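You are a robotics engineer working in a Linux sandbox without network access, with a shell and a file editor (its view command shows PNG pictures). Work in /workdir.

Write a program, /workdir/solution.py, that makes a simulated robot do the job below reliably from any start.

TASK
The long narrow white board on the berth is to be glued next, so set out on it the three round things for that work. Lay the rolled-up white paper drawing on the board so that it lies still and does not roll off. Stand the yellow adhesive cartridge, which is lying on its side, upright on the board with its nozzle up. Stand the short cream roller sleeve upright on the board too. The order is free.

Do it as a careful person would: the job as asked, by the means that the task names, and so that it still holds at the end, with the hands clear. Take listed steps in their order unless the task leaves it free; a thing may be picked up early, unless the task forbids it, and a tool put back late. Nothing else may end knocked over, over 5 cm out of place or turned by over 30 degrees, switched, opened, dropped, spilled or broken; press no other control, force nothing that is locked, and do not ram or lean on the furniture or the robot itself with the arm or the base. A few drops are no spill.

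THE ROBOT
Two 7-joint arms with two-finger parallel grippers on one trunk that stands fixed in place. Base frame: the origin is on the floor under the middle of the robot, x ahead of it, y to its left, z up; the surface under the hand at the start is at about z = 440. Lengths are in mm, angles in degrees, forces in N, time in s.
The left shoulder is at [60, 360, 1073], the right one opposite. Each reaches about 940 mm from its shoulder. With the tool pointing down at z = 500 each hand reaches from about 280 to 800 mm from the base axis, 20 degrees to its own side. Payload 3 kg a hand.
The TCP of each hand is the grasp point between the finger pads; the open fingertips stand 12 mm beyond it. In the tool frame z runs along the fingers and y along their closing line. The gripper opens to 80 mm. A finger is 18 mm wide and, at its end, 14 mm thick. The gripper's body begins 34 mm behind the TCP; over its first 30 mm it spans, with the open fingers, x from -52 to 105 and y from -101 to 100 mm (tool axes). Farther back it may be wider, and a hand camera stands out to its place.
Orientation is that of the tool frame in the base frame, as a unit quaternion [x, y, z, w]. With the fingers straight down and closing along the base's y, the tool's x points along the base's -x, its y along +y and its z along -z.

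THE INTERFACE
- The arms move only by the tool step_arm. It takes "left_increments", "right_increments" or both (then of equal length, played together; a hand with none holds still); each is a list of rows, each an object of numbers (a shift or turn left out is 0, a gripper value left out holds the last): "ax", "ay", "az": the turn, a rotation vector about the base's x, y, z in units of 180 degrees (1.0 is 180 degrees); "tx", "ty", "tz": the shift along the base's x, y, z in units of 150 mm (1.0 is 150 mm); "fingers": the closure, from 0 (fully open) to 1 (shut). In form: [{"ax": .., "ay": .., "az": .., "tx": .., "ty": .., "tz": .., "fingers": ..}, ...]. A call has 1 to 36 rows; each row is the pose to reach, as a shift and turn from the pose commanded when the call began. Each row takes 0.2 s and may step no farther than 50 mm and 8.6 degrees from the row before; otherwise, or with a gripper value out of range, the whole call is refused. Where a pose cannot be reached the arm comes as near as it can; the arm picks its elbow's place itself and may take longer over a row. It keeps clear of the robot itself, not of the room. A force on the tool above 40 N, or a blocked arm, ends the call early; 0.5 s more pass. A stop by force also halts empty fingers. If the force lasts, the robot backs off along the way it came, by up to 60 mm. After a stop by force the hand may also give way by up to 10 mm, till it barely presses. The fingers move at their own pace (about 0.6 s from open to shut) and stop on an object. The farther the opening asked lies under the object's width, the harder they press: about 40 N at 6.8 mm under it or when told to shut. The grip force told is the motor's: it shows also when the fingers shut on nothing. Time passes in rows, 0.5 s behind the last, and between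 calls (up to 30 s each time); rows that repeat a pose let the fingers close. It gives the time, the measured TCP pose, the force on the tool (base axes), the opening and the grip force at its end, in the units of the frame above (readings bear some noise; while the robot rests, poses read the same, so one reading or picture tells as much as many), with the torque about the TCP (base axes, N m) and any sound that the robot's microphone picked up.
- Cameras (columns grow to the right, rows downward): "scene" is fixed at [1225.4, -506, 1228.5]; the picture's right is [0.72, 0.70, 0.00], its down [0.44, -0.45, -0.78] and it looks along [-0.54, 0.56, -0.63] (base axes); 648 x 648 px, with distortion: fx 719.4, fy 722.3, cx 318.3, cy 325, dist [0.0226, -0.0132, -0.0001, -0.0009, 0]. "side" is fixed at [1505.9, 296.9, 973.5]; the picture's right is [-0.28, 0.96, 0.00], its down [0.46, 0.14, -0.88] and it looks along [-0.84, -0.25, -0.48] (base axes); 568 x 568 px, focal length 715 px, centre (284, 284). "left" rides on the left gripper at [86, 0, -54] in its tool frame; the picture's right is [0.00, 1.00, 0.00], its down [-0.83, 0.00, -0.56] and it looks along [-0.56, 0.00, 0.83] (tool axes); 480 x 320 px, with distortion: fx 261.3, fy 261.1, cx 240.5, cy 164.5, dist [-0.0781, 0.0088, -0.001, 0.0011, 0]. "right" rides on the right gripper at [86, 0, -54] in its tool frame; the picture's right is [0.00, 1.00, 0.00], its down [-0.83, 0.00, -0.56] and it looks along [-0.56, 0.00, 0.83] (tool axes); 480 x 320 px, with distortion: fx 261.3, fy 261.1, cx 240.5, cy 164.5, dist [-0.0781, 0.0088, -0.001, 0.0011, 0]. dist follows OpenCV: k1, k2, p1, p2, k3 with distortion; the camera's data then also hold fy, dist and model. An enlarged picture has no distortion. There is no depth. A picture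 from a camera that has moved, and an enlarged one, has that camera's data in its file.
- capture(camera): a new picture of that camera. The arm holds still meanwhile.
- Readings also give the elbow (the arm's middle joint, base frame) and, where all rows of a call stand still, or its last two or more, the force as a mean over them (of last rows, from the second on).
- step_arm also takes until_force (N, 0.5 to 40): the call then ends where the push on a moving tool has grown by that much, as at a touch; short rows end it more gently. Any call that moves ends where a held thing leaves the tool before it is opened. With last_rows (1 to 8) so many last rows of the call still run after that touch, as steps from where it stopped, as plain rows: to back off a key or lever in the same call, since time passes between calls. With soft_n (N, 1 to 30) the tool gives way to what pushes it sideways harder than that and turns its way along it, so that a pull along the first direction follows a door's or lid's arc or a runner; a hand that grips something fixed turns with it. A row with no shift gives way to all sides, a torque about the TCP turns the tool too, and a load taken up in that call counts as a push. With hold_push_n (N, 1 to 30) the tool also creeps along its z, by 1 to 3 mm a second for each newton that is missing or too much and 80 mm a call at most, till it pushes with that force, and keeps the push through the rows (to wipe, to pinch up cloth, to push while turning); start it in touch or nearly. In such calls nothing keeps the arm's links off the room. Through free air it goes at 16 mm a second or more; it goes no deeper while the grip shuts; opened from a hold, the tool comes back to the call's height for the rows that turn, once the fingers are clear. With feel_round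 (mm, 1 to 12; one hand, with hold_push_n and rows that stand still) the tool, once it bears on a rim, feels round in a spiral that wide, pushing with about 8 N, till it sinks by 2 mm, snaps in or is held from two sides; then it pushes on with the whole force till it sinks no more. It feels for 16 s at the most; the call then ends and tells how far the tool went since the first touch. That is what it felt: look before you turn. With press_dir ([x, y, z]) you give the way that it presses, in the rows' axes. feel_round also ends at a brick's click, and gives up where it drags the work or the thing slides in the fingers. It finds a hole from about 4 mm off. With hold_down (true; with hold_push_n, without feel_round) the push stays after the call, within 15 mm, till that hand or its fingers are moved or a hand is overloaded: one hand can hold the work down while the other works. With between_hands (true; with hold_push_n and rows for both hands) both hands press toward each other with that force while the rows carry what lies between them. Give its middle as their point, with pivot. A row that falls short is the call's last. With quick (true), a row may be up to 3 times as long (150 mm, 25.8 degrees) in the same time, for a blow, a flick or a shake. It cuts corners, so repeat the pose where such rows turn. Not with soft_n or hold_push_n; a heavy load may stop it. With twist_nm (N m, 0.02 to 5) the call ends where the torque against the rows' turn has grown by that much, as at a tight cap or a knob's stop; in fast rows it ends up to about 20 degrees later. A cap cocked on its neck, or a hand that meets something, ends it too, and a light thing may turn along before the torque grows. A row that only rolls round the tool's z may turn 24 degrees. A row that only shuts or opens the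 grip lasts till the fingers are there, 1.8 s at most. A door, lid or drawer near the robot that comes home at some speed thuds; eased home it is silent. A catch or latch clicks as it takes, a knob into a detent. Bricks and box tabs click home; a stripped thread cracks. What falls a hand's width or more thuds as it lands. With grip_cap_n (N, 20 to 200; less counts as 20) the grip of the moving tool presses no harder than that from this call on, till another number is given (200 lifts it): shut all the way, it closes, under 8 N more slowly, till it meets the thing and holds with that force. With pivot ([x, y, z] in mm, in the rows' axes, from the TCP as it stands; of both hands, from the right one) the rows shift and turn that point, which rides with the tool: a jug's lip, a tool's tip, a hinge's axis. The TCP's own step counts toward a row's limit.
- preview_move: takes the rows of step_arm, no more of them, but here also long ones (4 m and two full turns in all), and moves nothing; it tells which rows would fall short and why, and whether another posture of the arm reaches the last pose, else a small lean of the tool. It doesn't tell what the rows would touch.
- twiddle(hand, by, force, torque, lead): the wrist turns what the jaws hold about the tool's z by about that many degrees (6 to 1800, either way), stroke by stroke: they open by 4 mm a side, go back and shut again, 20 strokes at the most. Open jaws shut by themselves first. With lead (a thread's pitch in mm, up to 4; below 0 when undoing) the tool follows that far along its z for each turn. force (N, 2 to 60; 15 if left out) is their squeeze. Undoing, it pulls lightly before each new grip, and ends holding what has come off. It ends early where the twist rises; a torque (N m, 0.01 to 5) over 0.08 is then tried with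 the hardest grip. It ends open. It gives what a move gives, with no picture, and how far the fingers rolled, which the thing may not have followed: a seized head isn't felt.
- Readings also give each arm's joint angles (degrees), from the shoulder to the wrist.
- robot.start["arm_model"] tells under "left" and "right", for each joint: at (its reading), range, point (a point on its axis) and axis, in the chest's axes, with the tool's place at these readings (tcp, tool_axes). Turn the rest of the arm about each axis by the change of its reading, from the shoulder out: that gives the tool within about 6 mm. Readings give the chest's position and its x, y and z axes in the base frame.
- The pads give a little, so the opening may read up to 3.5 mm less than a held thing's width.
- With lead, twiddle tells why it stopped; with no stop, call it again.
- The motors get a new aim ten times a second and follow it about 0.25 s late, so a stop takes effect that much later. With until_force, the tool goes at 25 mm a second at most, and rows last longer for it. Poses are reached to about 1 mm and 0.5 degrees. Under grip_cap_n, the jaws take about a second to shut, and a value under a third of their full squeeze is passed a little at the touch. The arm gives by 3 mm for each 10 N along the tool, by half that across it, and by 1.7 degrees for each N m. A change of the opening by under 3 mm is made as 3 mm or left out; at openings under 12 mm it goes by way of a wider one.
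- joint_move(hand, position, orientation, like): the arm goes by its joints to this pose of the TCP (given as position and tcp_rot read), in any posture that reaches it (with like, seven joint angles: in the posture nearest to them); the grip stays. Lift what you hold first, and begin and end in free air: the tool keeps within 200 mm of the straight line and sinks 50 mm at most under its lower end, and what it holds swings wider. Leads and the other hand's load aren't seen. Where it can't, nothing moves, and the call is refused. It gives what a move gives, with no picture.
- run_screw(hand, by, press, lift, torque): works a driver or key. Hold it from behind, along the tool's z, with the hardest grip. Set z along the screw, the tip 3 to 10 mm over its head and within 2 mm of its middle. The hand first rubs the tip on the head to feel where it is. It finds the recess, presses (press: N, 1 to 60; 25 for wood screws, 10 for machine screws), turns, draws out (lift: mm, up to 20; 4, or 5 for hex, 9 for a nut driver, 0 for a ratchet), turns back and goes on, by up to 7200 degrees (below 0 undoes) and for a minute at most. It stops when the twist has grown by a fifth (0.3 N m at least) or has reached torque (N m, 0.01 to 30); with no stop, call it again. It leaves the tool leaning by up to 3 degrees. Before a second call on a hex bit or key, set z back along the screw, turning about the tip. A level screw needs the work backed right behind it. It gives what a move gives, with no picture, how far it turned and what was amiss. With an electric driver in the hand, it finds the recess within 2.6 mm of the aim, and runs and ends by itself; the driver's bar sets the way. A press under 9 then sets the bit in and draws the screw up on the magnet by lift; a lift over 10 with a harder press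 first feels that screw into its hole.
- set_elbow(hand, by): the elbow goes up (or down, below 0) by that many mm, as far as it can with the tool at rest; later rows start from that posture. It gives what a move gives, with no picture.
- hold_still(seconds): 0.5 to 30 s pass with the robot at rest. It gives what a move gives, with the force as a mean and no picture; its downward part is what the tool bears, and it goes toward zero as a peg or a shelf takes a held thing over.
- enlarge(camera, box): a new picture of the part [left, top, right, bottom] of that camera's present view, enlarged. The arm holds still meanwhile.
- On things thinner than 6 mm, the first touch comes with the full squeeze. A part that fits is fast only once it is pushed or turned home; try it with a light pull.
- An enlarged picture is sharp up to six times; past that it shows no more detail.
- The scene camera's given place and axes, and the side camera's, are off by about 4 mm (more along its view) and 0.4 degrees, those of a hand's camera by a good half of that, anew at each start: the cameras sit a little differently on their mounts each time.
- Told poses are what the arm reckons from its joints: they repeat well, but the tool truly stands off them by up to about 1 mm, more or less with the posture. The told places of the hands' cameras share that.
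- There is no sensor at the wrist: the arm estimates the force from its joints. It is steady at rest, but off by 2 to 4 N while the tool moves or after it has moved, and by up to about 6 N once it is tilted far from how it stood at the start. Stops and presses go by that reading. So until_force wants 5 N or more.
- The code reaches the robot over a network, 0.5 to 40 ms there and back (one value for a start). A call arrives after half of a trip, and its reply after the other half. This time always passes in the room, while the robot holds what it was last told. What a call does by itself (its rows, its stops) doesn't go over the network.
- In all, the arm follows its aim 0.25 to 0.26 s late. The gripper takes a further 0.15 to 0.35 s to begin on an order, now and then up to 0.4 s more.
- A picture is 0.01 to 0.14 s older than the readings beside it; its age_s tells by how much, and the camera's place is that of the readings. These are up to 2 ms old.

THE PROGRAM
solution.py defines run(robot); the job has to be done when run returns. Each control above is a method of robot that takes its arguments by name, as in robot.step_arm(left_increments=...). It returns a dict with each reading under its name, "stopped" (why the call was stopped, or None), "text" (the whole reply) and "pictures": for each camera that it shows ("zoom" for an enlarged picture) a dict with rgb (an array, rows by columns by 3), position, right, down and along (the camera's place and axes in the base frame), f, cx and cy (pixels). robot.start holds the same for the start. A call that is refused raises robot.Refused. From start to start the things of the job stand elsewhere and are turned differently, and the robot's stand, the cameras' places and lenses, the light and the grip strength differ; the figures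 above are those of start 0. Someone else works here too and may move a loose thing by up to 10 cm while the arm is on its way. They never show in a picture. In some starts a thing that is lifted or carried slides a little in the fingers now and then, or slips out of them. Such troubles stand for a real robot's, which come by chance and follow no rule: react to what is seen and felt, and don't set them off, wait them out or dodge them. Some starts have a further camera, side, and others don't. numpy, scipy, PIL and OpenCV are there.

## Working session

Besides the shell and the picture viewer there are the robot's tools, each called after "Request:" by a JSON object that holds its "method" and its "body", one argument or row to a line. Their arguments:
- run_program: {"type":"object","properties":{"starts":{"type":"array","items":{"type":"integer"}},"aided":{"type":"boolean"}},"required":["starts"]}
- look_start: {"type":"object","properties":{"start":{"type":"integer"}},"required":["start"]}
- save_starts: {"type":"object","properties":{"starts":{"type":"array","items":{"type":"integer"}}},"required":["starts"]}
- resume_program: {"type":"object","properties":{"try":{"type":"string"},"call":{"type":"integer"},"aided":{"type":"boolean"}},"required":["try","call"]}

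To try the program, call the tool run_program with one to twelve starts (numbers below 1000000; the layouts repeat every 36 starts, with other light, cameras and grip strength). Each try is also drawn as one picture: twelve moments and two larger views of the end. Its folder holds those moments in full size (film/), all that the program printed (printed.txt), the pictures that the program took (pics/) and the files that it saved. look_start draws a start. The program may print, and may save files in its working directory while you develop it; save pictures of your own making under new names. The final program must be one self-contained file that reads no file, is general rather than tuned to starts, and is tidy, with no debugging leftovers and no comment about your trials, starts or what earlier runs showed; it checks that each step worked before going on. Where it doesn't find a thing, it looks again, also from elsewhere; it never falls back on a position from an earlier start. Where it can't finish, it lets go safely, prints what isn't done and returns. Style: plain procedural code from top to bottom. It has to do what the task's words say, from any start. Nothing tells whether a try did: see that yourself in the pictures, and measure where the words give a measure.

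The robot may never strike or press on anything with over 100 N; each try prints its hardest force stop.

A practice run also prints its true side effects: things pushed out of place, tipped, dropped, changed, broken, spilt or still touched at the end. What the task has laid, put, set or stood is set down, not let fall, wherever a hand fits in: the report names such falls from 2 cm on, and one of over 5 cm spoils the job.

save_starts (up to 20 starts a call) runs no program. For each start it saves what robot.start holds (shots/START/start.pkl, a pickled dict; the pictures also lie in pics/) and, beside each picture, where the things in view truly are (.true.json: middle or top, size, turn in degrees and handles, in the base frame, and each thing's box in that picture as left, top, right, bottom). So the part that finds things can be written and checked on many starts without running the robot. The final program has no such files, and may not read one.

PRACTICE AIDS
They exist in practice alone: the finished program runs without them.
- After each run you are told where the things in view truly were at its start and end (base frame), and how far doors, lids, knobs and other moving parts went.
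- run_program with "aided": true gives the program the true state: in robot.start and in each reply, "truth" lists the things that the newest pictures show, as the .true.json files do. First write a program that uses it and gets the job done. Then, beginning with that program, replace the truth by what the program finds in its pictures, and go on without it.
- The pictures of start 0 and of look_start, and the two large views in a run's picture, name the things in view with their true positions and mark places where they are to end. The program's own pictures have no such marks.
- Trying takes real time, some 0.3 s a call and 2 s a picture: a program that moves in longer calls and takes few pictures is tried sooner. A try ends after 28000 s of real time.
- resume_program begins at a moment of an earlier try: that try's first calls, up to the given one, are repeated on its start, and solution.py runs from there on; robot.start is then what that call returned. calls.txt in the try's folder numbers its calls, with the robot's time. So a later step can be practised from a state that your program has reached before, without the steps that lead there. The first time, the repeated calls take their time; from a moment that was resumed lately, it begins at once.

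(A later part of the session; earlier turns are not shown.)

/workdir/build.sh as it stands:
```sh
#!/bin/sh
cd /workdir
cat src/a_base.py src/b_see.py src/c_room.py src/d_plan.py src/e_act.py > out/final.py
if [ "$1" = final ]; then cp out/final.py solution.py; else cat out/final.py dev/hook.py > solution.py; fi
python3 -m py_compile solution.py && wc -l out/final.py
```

View /workdir/out/a.png

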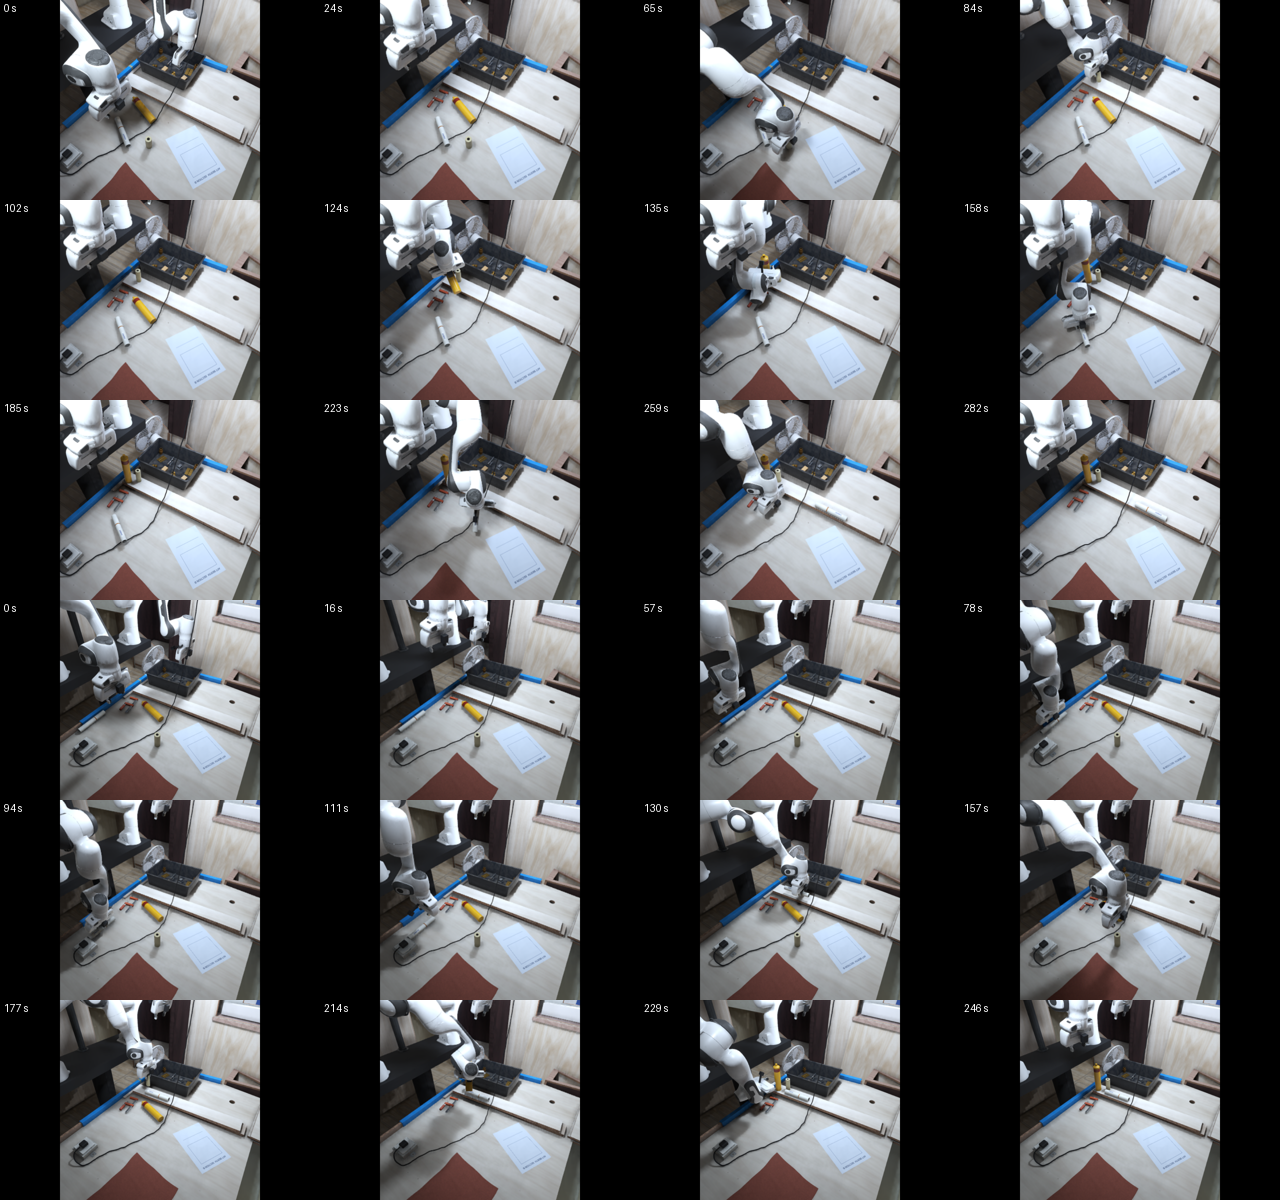

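```bash
cd /workdir && grep -n "16[48]\.[16] s\|158.4 s" runs/044_start540/calls.txt; cat > solution.py <<'EOF'
def run(robot):
    print(robot.start['stopped'])
    print(robot.start['text'][:1200])
    robot.capture(camera='scene')
    robot.capture(camera='side')
    robot.capture(camera='left')
EOF
```

```text
65:65 158.4 s step_arm
66:66 164.6 s step_arm
67:67 168.1 s step_arm
```

Request:
{"method": "resume_program", "body": {
  "try": "044_start540",
  "call": 66
}}

```text
start 540: the program ran to its end; ended at 165 s after 3 calls; force stops 0; side effects: plan joinery is still touched; picture: runs/045_start540/film.png
truly, at the start (base frame, mm): roller sleeve middle [666.0, -151.0, 490.0], turned 59.0 degrees; lining board middle [650.0, 186.0, 473.0], turned -86.0 degrees; rolled joinery drawing middle [487.0, -177.0, 465.0], turned 151.0 degrees; bonding adhesive cartridge middle [488.0, 20.0, 463.0], turned -108.0 degrees; work light cord middle [565.0, 103.0, 796.0]; oak wedge middle [560.0, 390.0, 454.0], turned -103.0 degrees; brass tee middle [483.0, 389.0, 459.0], turned -95.0 degrees; lining board middle [670.0, 198.0, 451.0], turned -87.0 degrees; parts crate middle [430.0, 445.0, 502.0], turned -87.0 degrees; brass hinge middle [560.0, 505.0, 447.0], turned -79.0 degrees; oak wedge middle [390.0, 390.0, 454.0], turned -99.0 degrees; door catch middle [475.0, 505.0, 455.0], turned -99.0 degrees; bronze union middle [590.0, 555.0, 469.0], turned -90.0 degrees; deck cleat middle [390.0, 505.0, 460.0], turned -87.0 degrees; brass elbow middle [310.0, 385.0, 460.0], turned -89.0 degrees; work light plug middle [350.0, -450.0, 482.0], turned 0.0 degrees
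truly, at the end (base frame, mm): roller sleeve middle [326.0, 182.0, 534.0], turned 59.0 degrees; lining board middle [650.0, 186.0, 473.0], turned -86.0 degrees; rolled joinery drawing middle [509.0, -163.0, 537.0], turned 126.0 degrees; bonding adhesive cartridge middle [269.0, 138.0, 600.0], turned -164.0 degrees; small clamp middle [298.0, -14.0, 449.0], turned -80.0 degrees; work light cord middle [546.0, 88.0, 797.0]; work light plug middle [350.0, -450.0, 482.0], turned 0.0 degrees; lining board middle [670.0, 198.0, 451.0], turned -88.0 degrees; drawing sheet middle [900.0, -40.0, 440.0], its own corners [[818.0, 122.0, 440.0], [720.0, -63.0, 440.0], [982.0, -202.0, 440.0], [1080.0, -17.0, 440.0]], 100% lying open
None
t: 164.6
left_position: [487.1, -132.7, 551.6]
left_tcp_rot: [0.425, 0.879, 0.017, -0.215]
left_contact_force: [2.8, -0.1, 0.7]
left_wrist_torque: [-0.05, 0.21, 0.09]
left_gripper_width: 30.4
left_grip_force: 17.2
left_joint angles: [42.4, 99.7, 14.8, 28.1, -9.5, 77.0, -4.4]
left_elbow: [266.1, 143.1, 941.0]
left hand out of reach, approached as far as the arm can: row 11 (row 11: joint 2 at its end (1 is at the shoulder); short by 4.0 mm and 2.0 degrees)
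right_position: [419.7, -139.4, 950.1]
right_tcp_rot: [0.0, 0.995, 0.003, -0.105]
right_contact_force: [0.1, 1.4, -0.2]
right_wrist_torque: [-0.2, 0.01, 0.21]
right_gripper_width: 58.3
right_grip_force: 0.0
right_joint angles: [35.7, -5.6, -6.3, 142.9, 7.0, 53.1, 24.8]
right_elbow: [106.0, -338.1, 1394.9]
left joints allow a turn about the tool's z of: [200.0, -130.0]
chest position: [0.1, -0.1, 1072.9]
chest axes: [[1.0, 0.0, 0.0], [0.0, 1.0, -0.0001], [0.0, 0.0001, 1.0]]
```

```bash
cd /workdir && ./build.sh final && cmp solution.py runs/044_start913/solution.py && echo restored && python3 -c "print([(s,s%36) for s in (2020,2039,2052,2070,2081,2129,2152,2184,2206,2235,2262,2296)])"
```

```text
1588 out/final.py
restored
[(2020, 4), (2039, 23), (2052, 0), (2070, 18), (2081, 29), (2129, 5), (2152, 28), (2184, 24), (2206, 10), (2235, 3), (2262, 30), (2296, 28)]
```

Request:
{"method": "run_program", "body": {
  "starts": [2020,2039,2052,2070,2081,2129,2152,2184,2206,2235,2262,2296]
}}

```text
start 2020: the program ran to its end; ended at 222 s after 97 calls; force stops 0; side effects: none; picture: runs/046_start2020/film.png
truly, at the start (base frame, mm): roller sleeve middle [679.0, -179.0, 490.0], turned -157.0 degrees; lining board middle [650.0, 136.0, 473.0], turned -86.0 degrees; rolled joinery drawing middle [421.0, -393.0, 466.0], turned 161.0 degrees; bonding adhesive cartridge middle [488.0, -30.0, 463.0], turned -108.0 degrees; work light cord middle [591.0, 22.0, 800.0]; lining board middle [670.0, 148.0, 451.0], turned -87.0 degrees; work light plug middle [350.0, -500.0, 482.0], turned 0.0 degrees; oak wedge middle [560.0, 340.0, 454.0], turned -103.0 degrees; parts crate middle [430.0, 395.0, 502.0], turned -87.0 degrees; brass hinge middle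 [560.0, 455.0, 447.0], turned -79.0 degrees; bronze union middle [590.0, 505.0, 469.0], turned -90.0 degrees; door catch middle [475.0, 455.0, 455.0], turned -99.0 degrees
truly, at the end (base frame, mm): roller sleeve middle [320.0, 140.0, 534.0], turned -157.0 degrees; lining board middle [650.0, 136.0, 473.0], turned -86.0 degrees; rolled joinery drawing middle [408.0, 98.0, 500.0], turned 4.0 degrees; bonding adhesive cartridge middle [261.0, 100.0, 600.0], turned -164.0 degrees; work light cord middle [558.0, 17.0, 799.0]
All three are set out.

start 2039: the program ran to its end; ended at 262 s after 116 calls; force stops 0; side effects: none; picture: runs/046_start2039/film.png
truly, at the start (base frame, mm): roller sleeve middle [696.0, -215.0, 490.0], turned -176.0 degrees; lining board middle [650.0, 186.0, 473.0], turned -86.0 degrees; rolled joinery drawing middle [459.0, -262.0, 467.0], turned -176.0 degrees; bonding adhesive cartridge middle [488.0, 20.0, 463.0], turned -108.0 degrees; work light cord middle [581.0, 82.0, 799.0]; lining board middle [670.0, 198.0, 451.0], turned -88.0 degrees; oak wedge middle [560.0, 390.0, 454.0], turned -103.0 degrees; work light plug middle [350.0, -450.0, 482.0], turned 0.0 degrees; parts crate middle [430.0, 445.0, 502.0], turned -87.0 degrees; brass hinge middle [560.0, 505.0, 447.0], turned -79.0 degrees; bronze union middle [590.0, 555.0, 469.0], turned -90.0 degrees; door catch middle [475.0, 505.0, 455.0], turned -99.0 degrees; dust cloth middle [750.0, -501.0, 441.0], its own corners [[616.0, -297.0, 441.0], [578.0, -658.0, 441.0], [876.0, -698.0, 441.0], [913.0, -337.0, 442.0]], 100% lying open; deck cleat middle [390.0, 505.0, 460.0], turned -87.0 degrees
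truly, at the end (base frame, mm): roller sleeve middle [321.0, 190.0, 534.0], turned -175.0 degrees; lining board middle [650.0, 186.0, 473.0], turned -86.0 degrees; rolled joinery drawing middle [412.0, 148.0, 500.0], turned -176.0 degrees; bonding adhesive cartridge middle [261.0, 153.0, 600.0], turned -165.0 degrees; work light cord middle [553.0, 78.0, 797.0]
All three are set out.

start 2052: the program ran to its end; ended at 270 s after 114 calls; force stops 0; side effects: none; picture: runs/046_start2052/film.png
truly, at the start (base frame, mm): roller sleeve middle [666.0, -151.0, 490.0], turned 59.0 degrees; lining board middle [650.0, 186.0, 473.0], turned -86.0 degrees; rolled joinery drawing middle [483.0, -171.0, 464.0], turned 150.0 degrees; bonding adhesive cartridge middle [488.0, 20.0, 464.0], turned -108.0 degrees; work light cord middle [568.0, 110.0, 799.0]; oak wedge middle [560.0, 390.0, 454.0], turned -103.0 degrees; brass tee middle [483.0, 389.0, 459.0], turned -95.0 degrees; parts crate middle [430.0, 445.0, 502.0], turned -87.0 degrees; brass hinge middle [560.0, 505.0, 447.0], turned -79.0 degrees; bronze union middle [590.0, 555.0, 469.0], turned -90.0 degrees; lining board middle [670.0, 198.0, 451.0], turned -88.0 degrees; door catch middle [475.0, 505.0, 455.0], turned -99.0 degrees; oak wedge middle [390.0, 390.0, 454.0], turned -99.0 degrees; deck cleat middle [390.0, 505.0, 460.0], turned -87.0 degrees; drawing sheet middle [900.0, -40.0, 440.0], its own corners [[818.0, 122.0, 440.0], [720.0, -63.0, 440.0], [982.0, -203.0, 440.0], [1080.0, -17.0, 440.0]], 100% lying open; brass elbow middle [310.0, 385.0, 460.0], turned -89.0 degrees
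truly, at the end (base frame, mm): roller sleeve middle [319.0, 185.0, 534.0], turned -73.0 degrees; lining board middle [650.0, 186.0, 473.0], turned -86.0 degrees; rolled joinery drawing middle [398.0, 143.0, 500.0], turned 4.0 degrees; bonding adhesive cartridge middle [262.0, 147.0, 600.0], turned -153.0 degrees; work light cord middle [565.0, 89.0, 796.0]
All three are set out.

start 2070: the program ran to its end; ended at 258 s after 125 calls; force stops 0; side effects: none; picture: runs/046_start2070/film.png
truly, at the start (base frame, mm): roller sleeve middle [731.0, -47.0, 490.0], turned 75.0 degrees; lining board middle [700.0, 136.0, 473.0], turned -86.0 degrees; rolled joinery drawing middle [513.0, -347.0, 467.0], turned -79.0 degrees; bonding adhesive cartridge middle [538.0, -30.0, 463.0], turned -108.0 degrees; work light cord middle [621.0, 29.0, 797.0]; lining board middle [720.0, 148.0, 451.0], turned -87.0 degrees; oak wedge middle [610.0, 340.0, 454.0], turned -103.0 degrees; brass tee middle [533.0, 339.0, 459.0], turned -95.0 degrees; parts crate middle [480.0, 395.0, 502.0], turned -87.0 degrees; oak wedge middle [440.0, 340.0, 454.0], turned -99.0 degrees; brass hinge middle [610.0, 455.0, 447.0], turned -79.0 degrees; small clamp middle [348.0, -64.0, 449.0], turned -80.0 degrees; door catch middle [525.0, 455.0, 455.0], turned -99.0 degrees; bronze union middle [640.0, 505.0, 469.0], turned -90.0 degrees; deck cleat middle [440.0, 455.0, 460.0], turned -87.0 degrees; work light plug middle [400.0, -500.0, 482.0], turned 0.0 degrees
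truly, at the end (base frame, mm): roller sleeve middle [374.0, 141.0, 534.0], turned 105.0 degrees; lining board middle [700.0, 136.0, 473.0], turned -86.0 degrees; rolled joinery drawing middle [461.0, 98.0, 500.0], turned -176.0 degrees; bonding adhesive cartridge middle [318.0, 109.0, 600.0], turned -173.0 degrees; work light cord middle [616.0, 45.0, 796.0]
All three are set out.

start 2081: the program ran to its end; ended at 225 s after 94 calls; force stops 0; side effects: none; picture: runs/046_start2081/film.png
truly, at the start (base frame, mm): roller sleeve middle [697.0, -97.0, 490.0], turned 15.0 degrees; lining board middle [650.0, 86.0, 473.0], turned -86.0 degrees; rolled joinery drawing middle [518.0, -261.0, 464.0], turned -12.0 degrees; bonding adhesive cartridge middle [488.0, -80.0, 463.0], turned -108.0 degrees; work light cord middle [595.0, -25.0, 801.0]; oak wedge middle [560.0, 290.0, 454.0], turned -103.0 degrees; lining board middle [670.0, 98.0, 451.0], turned -88.0 degrees; brass hinge middle [560.0, 405.0, 447.0], turned -79.0 degrees; parts crate middle [430.0, 345.0, 502.0], turned -87.0 degrees; bronze union middle [590.0, 455.0, 469.0], turned -90.0 degrees; door catch middle [475.0, 405.0, 455.0], turned -99.0 degrees; oak wedge middle [390.0, 290.0, 454.0], turned -99.0 degrees; work light plug middle [350.0, -550.0, 482.0], turned 0.0 degrees; deck cleat middle [390.0, 405.0, 460.0], turned -87.0 degrees; dust cloth middle [750.0, -601.0, 441.0], its own corners [[616.0, -397.0, 441.0], [578.0, -758.0, 441.0], [876.0, -798.0, 441.0], [913.0, -437.0, 442.0]], 100% lying open
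truly, at the end (base frame, mm): roller sleeve middle [332.0, 91.0, 534.0], turned 15.0 degrees; lining board middle [650.0, 86.0, 473.0], turned -86.0 degrees; rolled joinery drawing middle [421.0, 48.0, 500.0], turned -176.0 degrees; bonding adhesive cartridge middle [262.0, 53.0, 600.0], turned -165.0 degrees; work light cord middle [542.0, -14.0, 794.0]
All three are set out.

start 2129: the program ran to its end; ended at 259 s after 112 calls; force stops 0; side effects: none; picture: runs/046_start2129/film.png
truly, at the start (base frame, mm): roller sleeve middle [686.0, -179.0, 490.0], turned 137.0 degrees; lining board middle [650.0, 136.0, 473.0], turned -86.0 degrees; rolled joinery drawing middle [426.0, -394.0, 456.0], turned 94.0 degrees; bonding adhesive cartridge middle [488.0, -30.0, 463.0], turned -108.0 degrees; work light cord middle [576.0, 52.0, 799.0]; lining board middle [670.0, 148.0, 451.0], turned -88.0 degrees; oak wedge middle [560.0, 340.0, 454.0], turned -103.0 degrees; parts crate middle [430.0, 395.0, 502.0], turned -87.0 degrees; brass hinge middle [560.0, 455.0, 447.0], turned -79.0 degrees; bronze union middle [590.0, 505.0, 469.0], turned -90.0 degrees; door catch middle [475.0, 455.0, 455.0], turned -99.0 degrees; deck cleat middle [390.0, 455.0, 460.0], turned -87.0 degrees; work light plug middle [350.0, -500.0, 482.0], turned 0.0 degrees
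truly, at the end (base frame, mm): roller sleeve middle [327.0, 138.0, 534.0], turned 137.0 degrees; lining board middle [650.0, 136.0, 473.0], turned -86.0 degrees; rolled joinery drawing middle [417.0, 94.0, 500.0], turned 4.0 degrees; bonding adhesive cartridge middle [267.0, 96.0, 600.0], turned -159.0 degrees; work light cord middle [552.0, 37.0, 794.0]
All three are set out.

start 2152: the simulator could not run this start; take another

start 2184: the program ran to its end; ended at 184 s after 87 calls; force stops 0; side effects: none; picture: runs/046_start2184/film.png
truly, at the start (base frame, mm): roller sleeve middle [688.0, -53.0, 490.0], turned 138.0 degrees; lining board middle [650.0, 86.0, 473.0], turned -86.0 degrees; rolled joinery drawing middle [416.0, -403.0, 456.0], turned -74.0 degrees; bonding adhesive cartridge middle [488.0, -80.0, 463.0], turned -108.0 degrees; work light cord middle [592.0, -27.0, 800.0]; oak wedge middle [560.0, 290.0, 454.0], turned -103.0 degrees; lining board middle [670.0, 98.0, 451.0], turned -87.0 degrees; brass hinge middle [560.0, 405.0, 447.0], turned -79.0 degrees; parts crate middle [430.0, 345.0, 502.0], turned -87.0 degrees; bronze union middle [590.0, 455.0, 469.0], turned -90.0 degrees; door catch middle [475.0, 405.0, 455.0], turned -99.0 degrees; deck cleat middle [390.0, 405.0, 460.0], turned -87.0 degrees; work light plug middle [350.0, -550.0, 482.0], turned 0.0 degrees
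truly, at the end (base frame, mm): roller sleeve middle [343.0, 93.0, 534.0], turned 139.0 degrees; lining board middle [650.0, 86.0, 473.0], turned -86.0 degrees; rolled joinery drawing middle [453.0, 42.0, 500.0], turned 4.0 degrees; bonding adhesive cartridge middle [275.0, 49.0, 600.0], turned 176.0 degrees; work light cord middle [556.0, -25.0, 795.0]
All three are set out.

start 2206: the program ran to its end; ended at 171 s after 87 calls; force stops 0; side effects: none; picture: runs/046_start2206/film.png
truly, at the start (base frame, mm): roller sleeve middle [712.0, -176.0, 490.0], turned -102.0 degrees; lining board middle [700.0, 86.0, 473.0], turned -86.0 degrees; rolled joinery drawing middle [364.0, -376.0, 456.0], turned -2.0 degrees; bonding adhesive cartridge middle [538.0, -80.0, 463.0], turned -108.0 degrees; work light cord middle [609.0, -27.0, 795.0]; brass tee middle [533.0, 289.0, 459.0], turned -95.0 degrees; parts crate middle [480.0, 345.0, 502.0], turned -87.0 degrees; oak wedge middle [610.0, 290.0, 454.0], turned -103.0 degrees; oak wedge middle [440.0, 290.0, 454.0], turned -99.0 degrees; lining board middle [720.0, 98.0, 451.0], turned -88.0 degrees; door catch middle [525.0, 405.0, 455.0], turned -99.0 degrees; brass hinge middle [610.0, 405.0, 447.0], turned -79.0 degrees; deck cleat middle [440.0, 405.0, 460.0], turned -87.0 degrees; bronze union middle [640.0, 455.0, 469.0], turned -90.0 degrees; brass elbow middle [360.0, 285.0, 460.0], turned -89.0 degrees; small clamp middle [348.0, -114.0, 449.0], turned -80.0 degrees
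truly, at the end (base frame, mm): roller sleeve middle [396.0, 90.0, 534.0], turned -102.0 degrees; lining board middle [700.0, 86.0, 473.0], turned -86.0 degrees; rolled joinery drawing middle [510.0, 47.0, 500.0], turned 4.0 degrees; bonding adhesive cartridge middle [325.0, 55.0, 600.0], turned -177.0 degrees; work light cord middle [609.0, -27.0, 795.0]
All three are set out.

start 2235: the program ran to its end; ended at 200 s after 97 calls; force stops 0; side effects: none; picture: runs/046_start2235/film.png
truly, at the start (base frame, mm): roller sleeve middle [715.0, -151.0, 490.0], turned 90.0 degrees; lining board middle [700.0, 186.0, 473.0], turned -86.0 degrees; rolled joinery drawing middle [343.0, -271.0, 456.0], turned -73.0 degrees; bonding adhesive cartridge middle [538.0, 20.0, 463.0], turned -108.0 degrees; work light cord middle [606.0, 95.0, 794.0]; brass tee middle [533.0, 389.0, 459.0], turned -95.0 degrees; oak wedge middle [610.0, 390.0, 454.0], turned -103.0 degrees; lining board middle [720.0, 198.0, 451.0], turned -87.0 degrees; parts crate middle [480.0, 445.0, 502.0], turned -87.0 degrees; brass hinge middle [610.0, 505.0, 447.0], turned -79.0 degrees; door catch middle [525.0, 505.0, 455.0], turned -99.0 degrees; bronze union middle [640.0, 555.0, 469.0], turned -90.0 degrees; deck cleat middle [440.0, 505.0, 460.0], turned -87.0 degrees; trim batten middle [262.0, 230.0, 449.0], turned -90.0 degrees
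truly, at the end (base frame, mm): roller sleeve middle [380.0, 187.0, 534.0], turned 90.0 degrees; lining board middle [700.0, 186.0, 473.0], turned -86.0 degrees; rolled joinery drawing middle [497.0, 145.0, 500.0], turned -176.0 degrees; bonding adhesive cartridge middle [316.0, 148.0, 600.0], turned -172.0 degrees; work light cord middle [598.0, 88.0, 793.0]
All three are set out.

start 2262: the program ran to its end; ended at 179 s after 88 calls; force stops 0; side effects: none; picture: runs/046_start2262/film.png
truly, at the start (base frame, mm): roller sleeve middle [682.0, -73.0, 490.0], turned 142.0 degrees; lining board middle [650.0, 136.0, 473.0], turned -86.0 degrees; rolled joinery drawing middle [378.0, -324.0, 456.0], turned 55.0 degrees; bonding adhesive cartridge middle [488.0, -30.0, 463.0], turned -108.0 degrees; work light cord middle [581.0, 26.0, 797.0]; oak wedge middle [560.0, 340.0, 454.0], turned -103.0 degrees; brass tee middle [483.0, 339.0, 459.0], turned -95.0 degrees; small clamp middle [298.0, -64.0, 449.0], turned -80.0 degrees; parts crate middle [430.0, 395.0, 502.0], turned -87.0 degrees; lining board middle [670.0, 148.0, 451.0], turned -87.0 degrees; brass hinge middle [560.0, 455.0, 447.0], turned -79.0 degrees; bronze union middle [590.0, 505.0, 469.0], turned -90.0 degrees; door catch middle [475.0, 455.0, 455.0], turned -99.0 degrees; oak wedge middle [390.0, 340.0, 454.0], turned -99.0 degrees; work light plug middle [350.0, -500.0, 482.0], turned 0.0 degrees; deck cleat middle [390.0, 455.0, 460.0], turned -87.0 degrees
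truly, at the end (base frame, mm): roller sleeve middle [331.0, 138.0, 534.0], turned 143.0 degrees; lining board middle [650.0, 136.0, 473.0], turned -86.0 degrees; rolled joinery drawing middle [454.0, 95.0, 500.0], turned 4.0 degrees; bonding adhesive cartridge middle [265.0, 94.0, 600.0], turned 175.0 degrees; work light cord middle [557.0, 25.0, 795.0]
All three are set out.

start 2296: the program ran to its end; ended at 224 s after 97 calls; force stops 0; side effects: none; picture: runs/046_start2296/film.png
truly, at the start (base frame, mm): roller sleeve middle [734.0, -113.0, 490.0], turned 132.0 degrees; lining board middle [700.0, 136.0, 473.0], turned -86.0 degrees; rolled joinery drawing middle [527.0, -259.0, 456.0], turned -165.0 degrees; bonding adhesive cartridge middle [538.0, -30.0, 463.0], turned -108.0 degrees; work light cord middle [623.0, 24.0, 796.0]; oak wedge middle [610.0, 340.0, 454.0], turned -103.0 degrees; brass tee middle [533.0, 339.0, 459.0], turned -95.0 degrees; parts crate middle [480.0, 395.0, 502.0], turned -87.0 degrees; lining board middle [720.0, 148.0, 451.0], turned -88.0 degrees; oak wedge middle [440.0, 340.0, 454.0], turned -99.0 degrees; brass hinge middle [610.0, 455.0, 447.0], turned -79.0 degrees; door catch middle [525.0, 455.0, 455.0], turned -99.0 degrees; bronze union middle [640.0, 505.0, 469.0], turned -90.0 degrees; work light plug middle [400.0, -500.0, 482.0], turned 0.0 degrees; small clamp middle [348.0, -64.0, 449.0], turned -80.0 degrees; deck cleat middle [440.0, 455.0, 460.0], turned -87.0 degrees
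truly, at the end (base frame, mm): roller sleeve middle [373.0, 141.0, 534.0], turned 132.0 degrees; lining board middle [700.0, 136.0, 473.0], turned -86.0 degrees; rolled joinery drawing middle [466.0, 97.0, 500.0], turned 3.0 degrees; bonding adhesive cartridge middle [316.0, 99.0, 600.0], turned 165.0 degrees; work light cord middle [609.0, 27.0, 795.0]
All three are set out.
```

```bash
cd /workdir; ls; cmp solution.py out/final.py && echo same; cmp solution.py runs/044_start913/solution.py && echo same044; ls runs | tail -30; cat dev/margins.py
```

```text
__pycache__
build.sh
dev
out
pics
runs
shots
solution.py
src
start0
same
same044
043_start453
043_start454
043_start456
043_start460
043_start470
043_start473
043_start475
043_start481
044_start506
044_start540
044_start577
044_start656
044_start693
044_start731
044_start771
044_start809
044_start848
044_start913
045_start540
046_start2020
046_start2039
046_start2052
046_start2070
046_start2081
046_start2129
046_start2184
046_start2206
046_start2235
046_start2262
046_start2296
import numpy as np,sys
# start: board x,y,turn ; sleeve ; roll x,y,turn ; cartridge
def show(T):
    for s,(b,sl,r,c) in T.items():
        a=np.radians(b[2]+90); u=np.array([np.cos(a),np.sin(a)]); v=np.array([-u[1],u[0]])
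        f=lambda p:np.array([(np.array(p[:2])-b[:2])@u,(np.array(p[:2])-b[:2])@v])
        edge=lambda p,R:min(420-abs(f(p)[0]),52.5-abs(f(p)[1]))-R
        d=np.array([np.cos(np.radians(r[2])),np.sin(np.radians(r[2]))]); e=[np.array(r[:2])+k*105*d for k in(-1,1)]
        def gap(p,R):
            o=np.array(p[:2])-r[:2]; al=abs(o@d)-105; ac=abs(o[0]*d[1]-o[1]*d[0])-16; return np.hypot(max(al,0),max(ac,0))-R
        print(s,'to edge: sleeve %.0f roll axis %.0f cartridge %.0f'%(edge(sl,18),min(edge(p,0) for p in e),edge(c,23.5)),'| gaps: r-s %.0f r-c %.0f s-c %.0f'%(gap(sl,18),gap(c,23.5),np.hypot(*(np.array(sl)-c))-41.5))
if __name__=='__main__': show({
506:((700,136,-86),(382,141),(475,99,-176),(313,97)),540:((650,186,-86),(326,182),(757,161,-177),(269,138)),
577:((650,136,-86),(330,139),(455,100,4),(264,97)),656:((700,136,-86),(372,141),(463,96,4),(315,103)),
693:((700,136,-86),(383,140),(498,100,5),(317,96)),731:((700,136,-86),(393,141),(509,97,4),(328,97)),
771:((700,86,-86),(377,88),(463,46,4),(320,44)),809:((650,186,-86),(323,192),(414,147,-176),(265,153)),
848:((650,136,-86),(321,139),(409,93,4),(269,95)),913:((399,591,-41),(245,451),(497,670,49),(225,376))})
```

```bash
cd /workdir; for d in runs/046_start*; do echo "=== $d"; ls $d; wc -l $d/calls.txt; cat $d/printed.txt | head -30; done
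```

```text
=== runs/046_start2020
calls.txt
film
film.png
pics
printed.txt
solution.py
97 runs/046_start2020/calls.txt
All three are set out.
=== runs/046_start2039
calls.txt
film
film.png
pics
printed.txt
solution.py
116 runs/046_start2039/calls.txt
All three are set out.
=== runs/046_start2052
calls.txt
film
film.png
pics
printed.txt
solution.py
114 runs/046_start2052/calls.txt
All three are set out.
=== runs/046_start2070
calls.txt
film
film.png
pics
printed.txt
solution.py
125 runs/046_start2070/calls.txt
All three are set out.
=== runs/046_start2081
calls.txt
film
film.png
pics
printed.txt
solution.py
94 runs/046_start2081/calls.txt
All three are set out.
=== runs/046_start2129
calls.txt
film
film.png
pics
printed.txt
solution.py
112 runs/046_start2129/calls.txt
All three are set out.
=== runs/046_start2184
calls.txt
film
film.png
pics
printed.txt
solution.py
87 runs/046_start2184/calls.txt
All three are set out.
=== runs/046_start2206
calls.txt
film
film.png
pics
printed.txt
solution.py
87 runs/046_start2206/calls.txt
All three are set out.
=== runs/046_start2235
calls.txt
film
film.png
pics
printed.txt
solution.py
97 runs/046_start2235/calls.txt
All three are set out.
=== runs/046_start2262
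calls.txt
film
film.png
pics
printed.txt
solution.py
88 runs/046_start2262/calls.txt
All three are set out.
=== runs/046_start2296
calls.txt
film
film.png
pics
printed.txt
solution.py
97 runs/046_start2296/calls.txt
All three are set out.
```

```bash
cd /workdir; for s in 2039 2184; do echo "=== $s"; cut -c1-170 runs/046_start$s/calls.txt; done
```

```text
=== 2039
1 2.6 s step_arm
2 5.0 s step_arm
3 5.0 s capture
4 5.0 s capture
5 5.1 s capture
6 5.3 s capture
7 15.3 s step_arm
8 18.3 s step_arm
9 18.3 s capture
10 22.6 s step_arm
11 25.9 s step_arm
12 25.9 s capture
13 26.0 s capture
14 26.2 s capture
15 55.9 s step_arm
16 55.9 s capture
17 57.8 s step_arm
18 57.8 s capture
19 61.1 s step_arm
20 64.2 s step_arm
21 66.0 s step_arm
22 71.0 s step_arm
23 74.3 s step_arm
24 74.3 s capture
25 74.5 s capture
26 76.2 s step_arm
27 79.1 s step_arm
28 80.6 s step_arm
29 82.1 s step_arm
30 83.9 s step_arm
31 85.9 s hold_still
32 85.9 s capture
33 86.0 s capture
34 86.0 s capture
35 86.2 s capture
36 95.2 s step_arm
37 100.8 s step_arm
38 100.9 s capture
39 103.0 s step_arm
40 103.0 s capture
41 106.2 s step_arm
42 107.9 s step_arm
43 109.6 s step_arm
44 109.7 s capture
45 116.8 s step_arm
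46 116.8 s capture
47 117.0 s capture
48 117.2 s capture
49 119.0 s step_arm
50 121.1 s step_arm
51 121.1 s capture
52 122.8 s step_arm
53 124.3 s step_arm
54 126.1 s step_arm
55 128.1 s hold_still
56 128.1 s capture
57 128.2 s capture
58 128.2 s capture
59 128.4 s capture
60 139.7 s step_arm
61 140.7 s joint_move
62 145.0 s step_arm
63 145.1 s capture
64 147.2 s step_arm
65 147.2 s capture
66 151.3 s step_arm
67 157.2 s step_arm
68 158.8 s step_arm
69 161.3 s step_arm
70 163.3 s hold_still
71 163.3 s capture
72 163.4 s capture
73 163.5 s capture
74 163.6 s capture
75 170.4 s step_arm
76 170.5 s capture
77 171.4 s step_arm
78 173.4 s hold_still
79 173.4 s capture
80 173.5 s capture
81 173.6 s capture
82 173.7 s capture
83 181.9 s step_arm
84 182.0 s capture
85 184.0 s step_arm
86 184.0 s capture
87 187.4 s step_arm
88 189.5 s step_arm
89 196.1 s step_arm
90 206.4 s step_arm
91 207.9 s hold_still
92 214.9 s step_arm
93 215.0 s capture
94 215.1 s capture
95 216.9 s step_arm
96 219.5 s step_arm
97 221.0 s step_arm
98 222.6 s step_arm
99 224.3 s step_arm
100 226.3 s hold_still
101 226.3 s capture
102 226.4 s capture
103 226.5 s capture
104 226.6 s capture
105 234.8 s step_arm
106 240.2 s step_arm
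107 244.1 s step_arm
108 248.2 s step_arm
109 252.2 s step_arm
110 254.7 s step_arm
111 260.0 s step_arm
112 262.0 s hold_still
113 262.0 s capture
114 262.1 s capture
115 262.2 s capture
116 262.3 s capture
=== 2184
1 3.2 s step_arm
2 6.2 s step_arm
3 6.2 s capture
4 6.3 s capture
5 6.4 s capture
6 6.6 s capture
7 18.0 s step_arm
8 21.2 s step_arm
9 21.2 s capture
10 25.6 s step_arm
11 25.6 s capture
12 25.7 s capture
13 25.9 s capture
14 55.3 s step_arm
15 55.3 s capture
16 57.5 s step_arm
17 57.6 s capture
18 60.8 s step_arm
19 63.3 s step_arm
20 65.0 s step_arm
21 69.8 s step_arm
22 72.8 s step_arm
23 72.8 s capture
24 72.9 s capture
25 74.5 s step_arm
26 76.9 s step_arm
27 78.2 s step_arm
28 79.7 s step_arm
29 81.5 s step_arm
30 83.5 s hold_still
31 83.5 s capture
32 83.6 s capture
33 83.7 s capture
34 83.8 s capture
35 91.5 s step_arm
36 94.7 s step_arm
37 104.1 s step_arm
38 104.2 s capture
39 106.1 s step_arm
40 106.1 s capture
41 109.2 s step_arm
42 111.8 s step_arm
43 113.5 s step_arm
44 119.7 s step_arm
45 119.7 s capture
46 119.9 s capture
47 121.6 s step_arm
48 124.5 s step_arm
49 126.0 s step_arm
50 127.5 s step_arm
51 129.3 s step_arm
52 131.3 s hold_still
53 131.3 s capture
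54 131.4 s capture
55 131.5 s capture
56 131.6 s capture
57 138.8 s step_arm
58 138.8 s capture
59 141.0 s step_arm
60 141.1 s capture
61 144.3 s step_arm
62 146.4 s step_arm
63 148.1 s step_arm
64 148.1 s capture
65 154.5 s step_arm
66 158.6 s step_arm
67 158.6 s capture
68 159.0 s capture
69 159.2 s capture
70 161.2 s step_arm
71 163.6 s step_arm
72 163.6 s capture
73 165.5 s step_arm
74 166.8 s step_arm
75 168.6 s step_arm
76 170.6 s hold_still
77 170.6 s capture
78 170.7 s capture
79 170.8 s capture
80 170.9 s capture
81 180.8 s step_arm
82 182.0 s joint_move
83 184.0 s hold_still
84 184.0 s capture
85 184.1 s capture
86 184.2 s capture
87 184.4 s capture
```

View /workdir/runs/046_start2039/film.png

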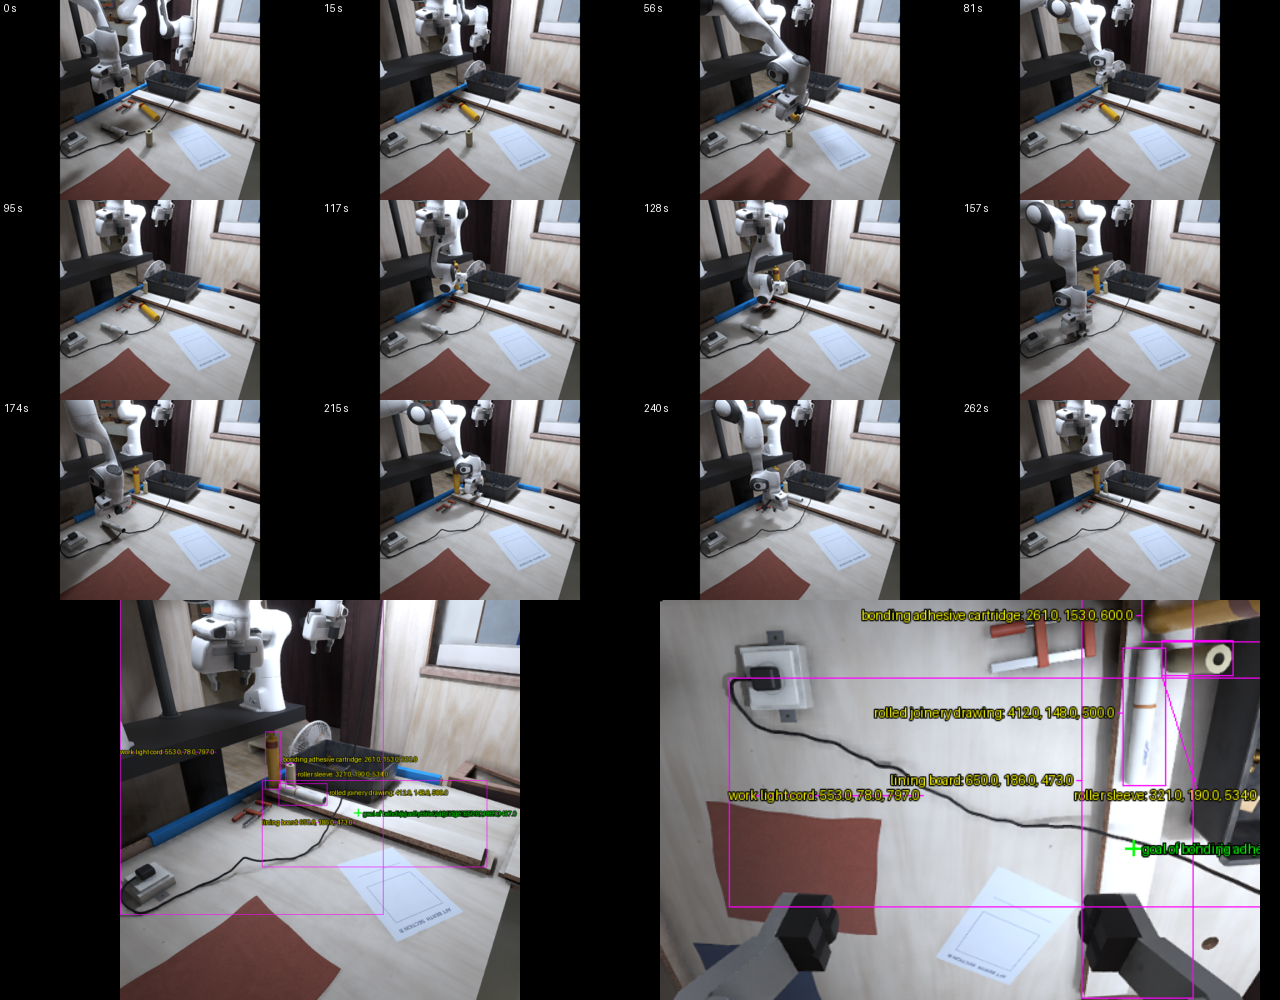

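```bash
cd /workdir; grep -n "^def " solution.py | sed -n 1,200p; sed -n '/^def run/,$p' solution.py
```

```text
36:def unit(v):
40:def dot(a, b):
44:def ramp(x, zero, one):
48:def lack(value, wanted):
53:def direction(yaw, pitch=0.0):
58:def turn(vector):
62:def turn_between(start, end):
66:def tool_frame(yaw_deg, lean_deg):
71:def minimise(cost, guess, spread, rounds=8, count=120):
94:def finger_balls(opening):
99:def read_arm(start, hand):
108:def forward(arm, joints):
121:def joint_step(arm, joints, place, frame, wish=0.0):
133:def arm_balls(arm, joints):
142:def place_balls(balls, place, frame):
146:def pose_of(job, hand):
151:def joints_of(job, hand):
155:def opening_of(job, hand):
159:def whole_arm_balls(job, hand):
167:def project(view, points):
181:def cast(view, pixels, height):
189:def sample(view, points, image=None):
198:def pixel_size(view, point):
202:def blank_balls(view, mask, centres, radii):
209:def robot_free(job, view):
224:def make_view(job, camera, picture):
245:def is_yellow(s):
249:def is_red(s):
253:def is_cream(s):
257:def is_white(s):
261:def is_blue(s):
265:def is_brown(s):
269:def contrast(inner, outer):
276:def across_edge(view, points, tangents, centres, reach):
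285:def seen_barrels(view, centres, axes, radius):
306:def held_match(view, centres, axes, reach):
319:def cylinder_clues(view, name, centres, axes, reach):
370:def board_clues(view, centres, axes, reach):
388:def match(views, name, centres, axes, fine=None, prior=0.28):
411:def in_workspace(points):
415:def on_board(board, points):
421:def support_height(board, points):
426:def poses_from(job, name, standing, rows):
443:def resting_pose(job, name, standing, row):
448:def end_for_end(row):
452:def refine(job, views, name, standing, row, fine=None):
464:def board_guesses(view):
481:def thing_guesses(view, name):
511:def slide_board(views, board):
527:def search(job, views, name):
547:def camera_shift(job, view):
565:def cord_map(view):
575:def cord_points(rows, lengths):
583:def trail_points(foot, yaw, rows, lengths):
590:def find_cord(board, views):
631:def cord_crossing(job, centre, axis):
642:def clutter_map(view):
649:def in_rail(board, views, points):
668:def distance_grid(filled):
674:def map_room(job, views):
705:def grid_gap(grid, points):
710:def box_gap(*beyond):
715:def ground_gap(board, points):
721:def thing_gap(pose, points):
728:def robot_gap(hand, points):
736:def wall_gap(board, points):
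741:def crowding(job, hand, centres, radii, skip=None):
763:def strain(arm, joints, error):
771:def track(arm, joints, places, frames):
783:def settle(arm, joints, places, frames):
794:def reach(arm, joints, places, frames):
811:def arm_cost(job, hand, joints):
816:def pose_cost(job, hand, places, frames, shifts, name=None):
835:def open_for(name):
839:def thing_balls(name, centres, axes):
845:def possible_holds(name):
859:def axis_frames(axes, sideways):
865:def tool_frames(hold_axes, axis, standing):
875:def pickings(job, hand, name, holds):
885:def goal_centres(job, name, spots):
892:def placings(job, hand, name, holds):
919:def footprint(name):
923:def spacing_costs(job, name):
941:def weigh_up(job, name):
963:def unlike_best(job, hand, frames, cost):
975:def choose_grasps(job, name):
988:def choose_placings(job, hand):
998:def aligned(hold, centre, axis, frame):
1004:def plan_route(job, goal):
1054:def send(job, hand, places, frames, opening=None, **options):
1067:def follow(job, hand, places, frames, pace=30.0, **options):
1089:def move(job, hand, place, frame, pace=20.0, **options):
1093:def shift(job, hand, by, pace=20.0, **options):
1098:def set_fingers(job, hand, opening, **options):
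1103:def wait(job, seconds):
1107:def travel(job, goals, **options):
1121:def park(job, hand):
1136:def take_views(job, *hands, fixed=True):
1143:def look_at(job, point):
1166:def board_end(job):
1171:def locate(job, name, views):
1199:def locate_board(job, views):
1210:def is_known(job, name):
1214:def has_moved(before, after, limit):
1221:def take_stock(job, views):
1233:def survey(job):
1258:def look_for(job, name):
1270:def is_set_out(job, name):
1280:def fit_hold(job, hand):
1316:def still_holds(job, hand):
1323:def held_pose(job, hand):
1328:def let_go(job, hand, lost):
1340:def close_in(job, goals):
1363:def pick_up(job, grasps):
1384:def nudge(job, name):
1420:def shed_cord(job, hand, caught, way):
1455:def push_cord_back(job):
1472:def touch_down(job, hand, place, frame):
1490:def put_down(job, hand):
1517:def set_out(job, name, attempt):
1546:def check_things(job):
1559:def run(robot):
def run(robot):
    job = {'robot': robot, 'reading': robot.start, 'arms': {hand: read_arm(robot.start, hand) for hand in HANDS},
           'held': None, 'things': {}, 'prospects': {}, 'failed grasps': [], 'camera shifts': {}}
    if not survey(job):
        print('Not done: the board was not found, so nothing is set out.')
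        return
    for name in job['things']:
        weigh_up(job, name)
    order = sorted(SHAPES, key=lambda name: name == 'roll' and job['caught'])       # a freed cord sweeps the berth
    attempts, checked = dict.fromkeys(SHAPES, 0), False
    while True:
        waiting = [name for name in order if not is_set_out(job, name) and attempts[name] < 12]
        if waiting:
            name, checked = min(waiting, key=lambda name: attempts[name] // 4), False
            attempts[name] += 1
            if not (is_known(job, name) or look_for(job, name)):
                attempts[name] += 4
            elif not is_set_out(job, name):
                set_out(job, name, attempts[name])
        elif checked:
            break
        else:
            for hand in HANDS:
                park(job, hand)
            if job.pop('cord moved', False):
                push_cord_back(job)
            check_things(job)
            checked = True
    missing = [name for name in SHAPES if not is_set_out(job, name)]
    print('Not done: ' + ', '.join(missing) + ' not set out on the board.' if missing else 'All three are set out.')
```

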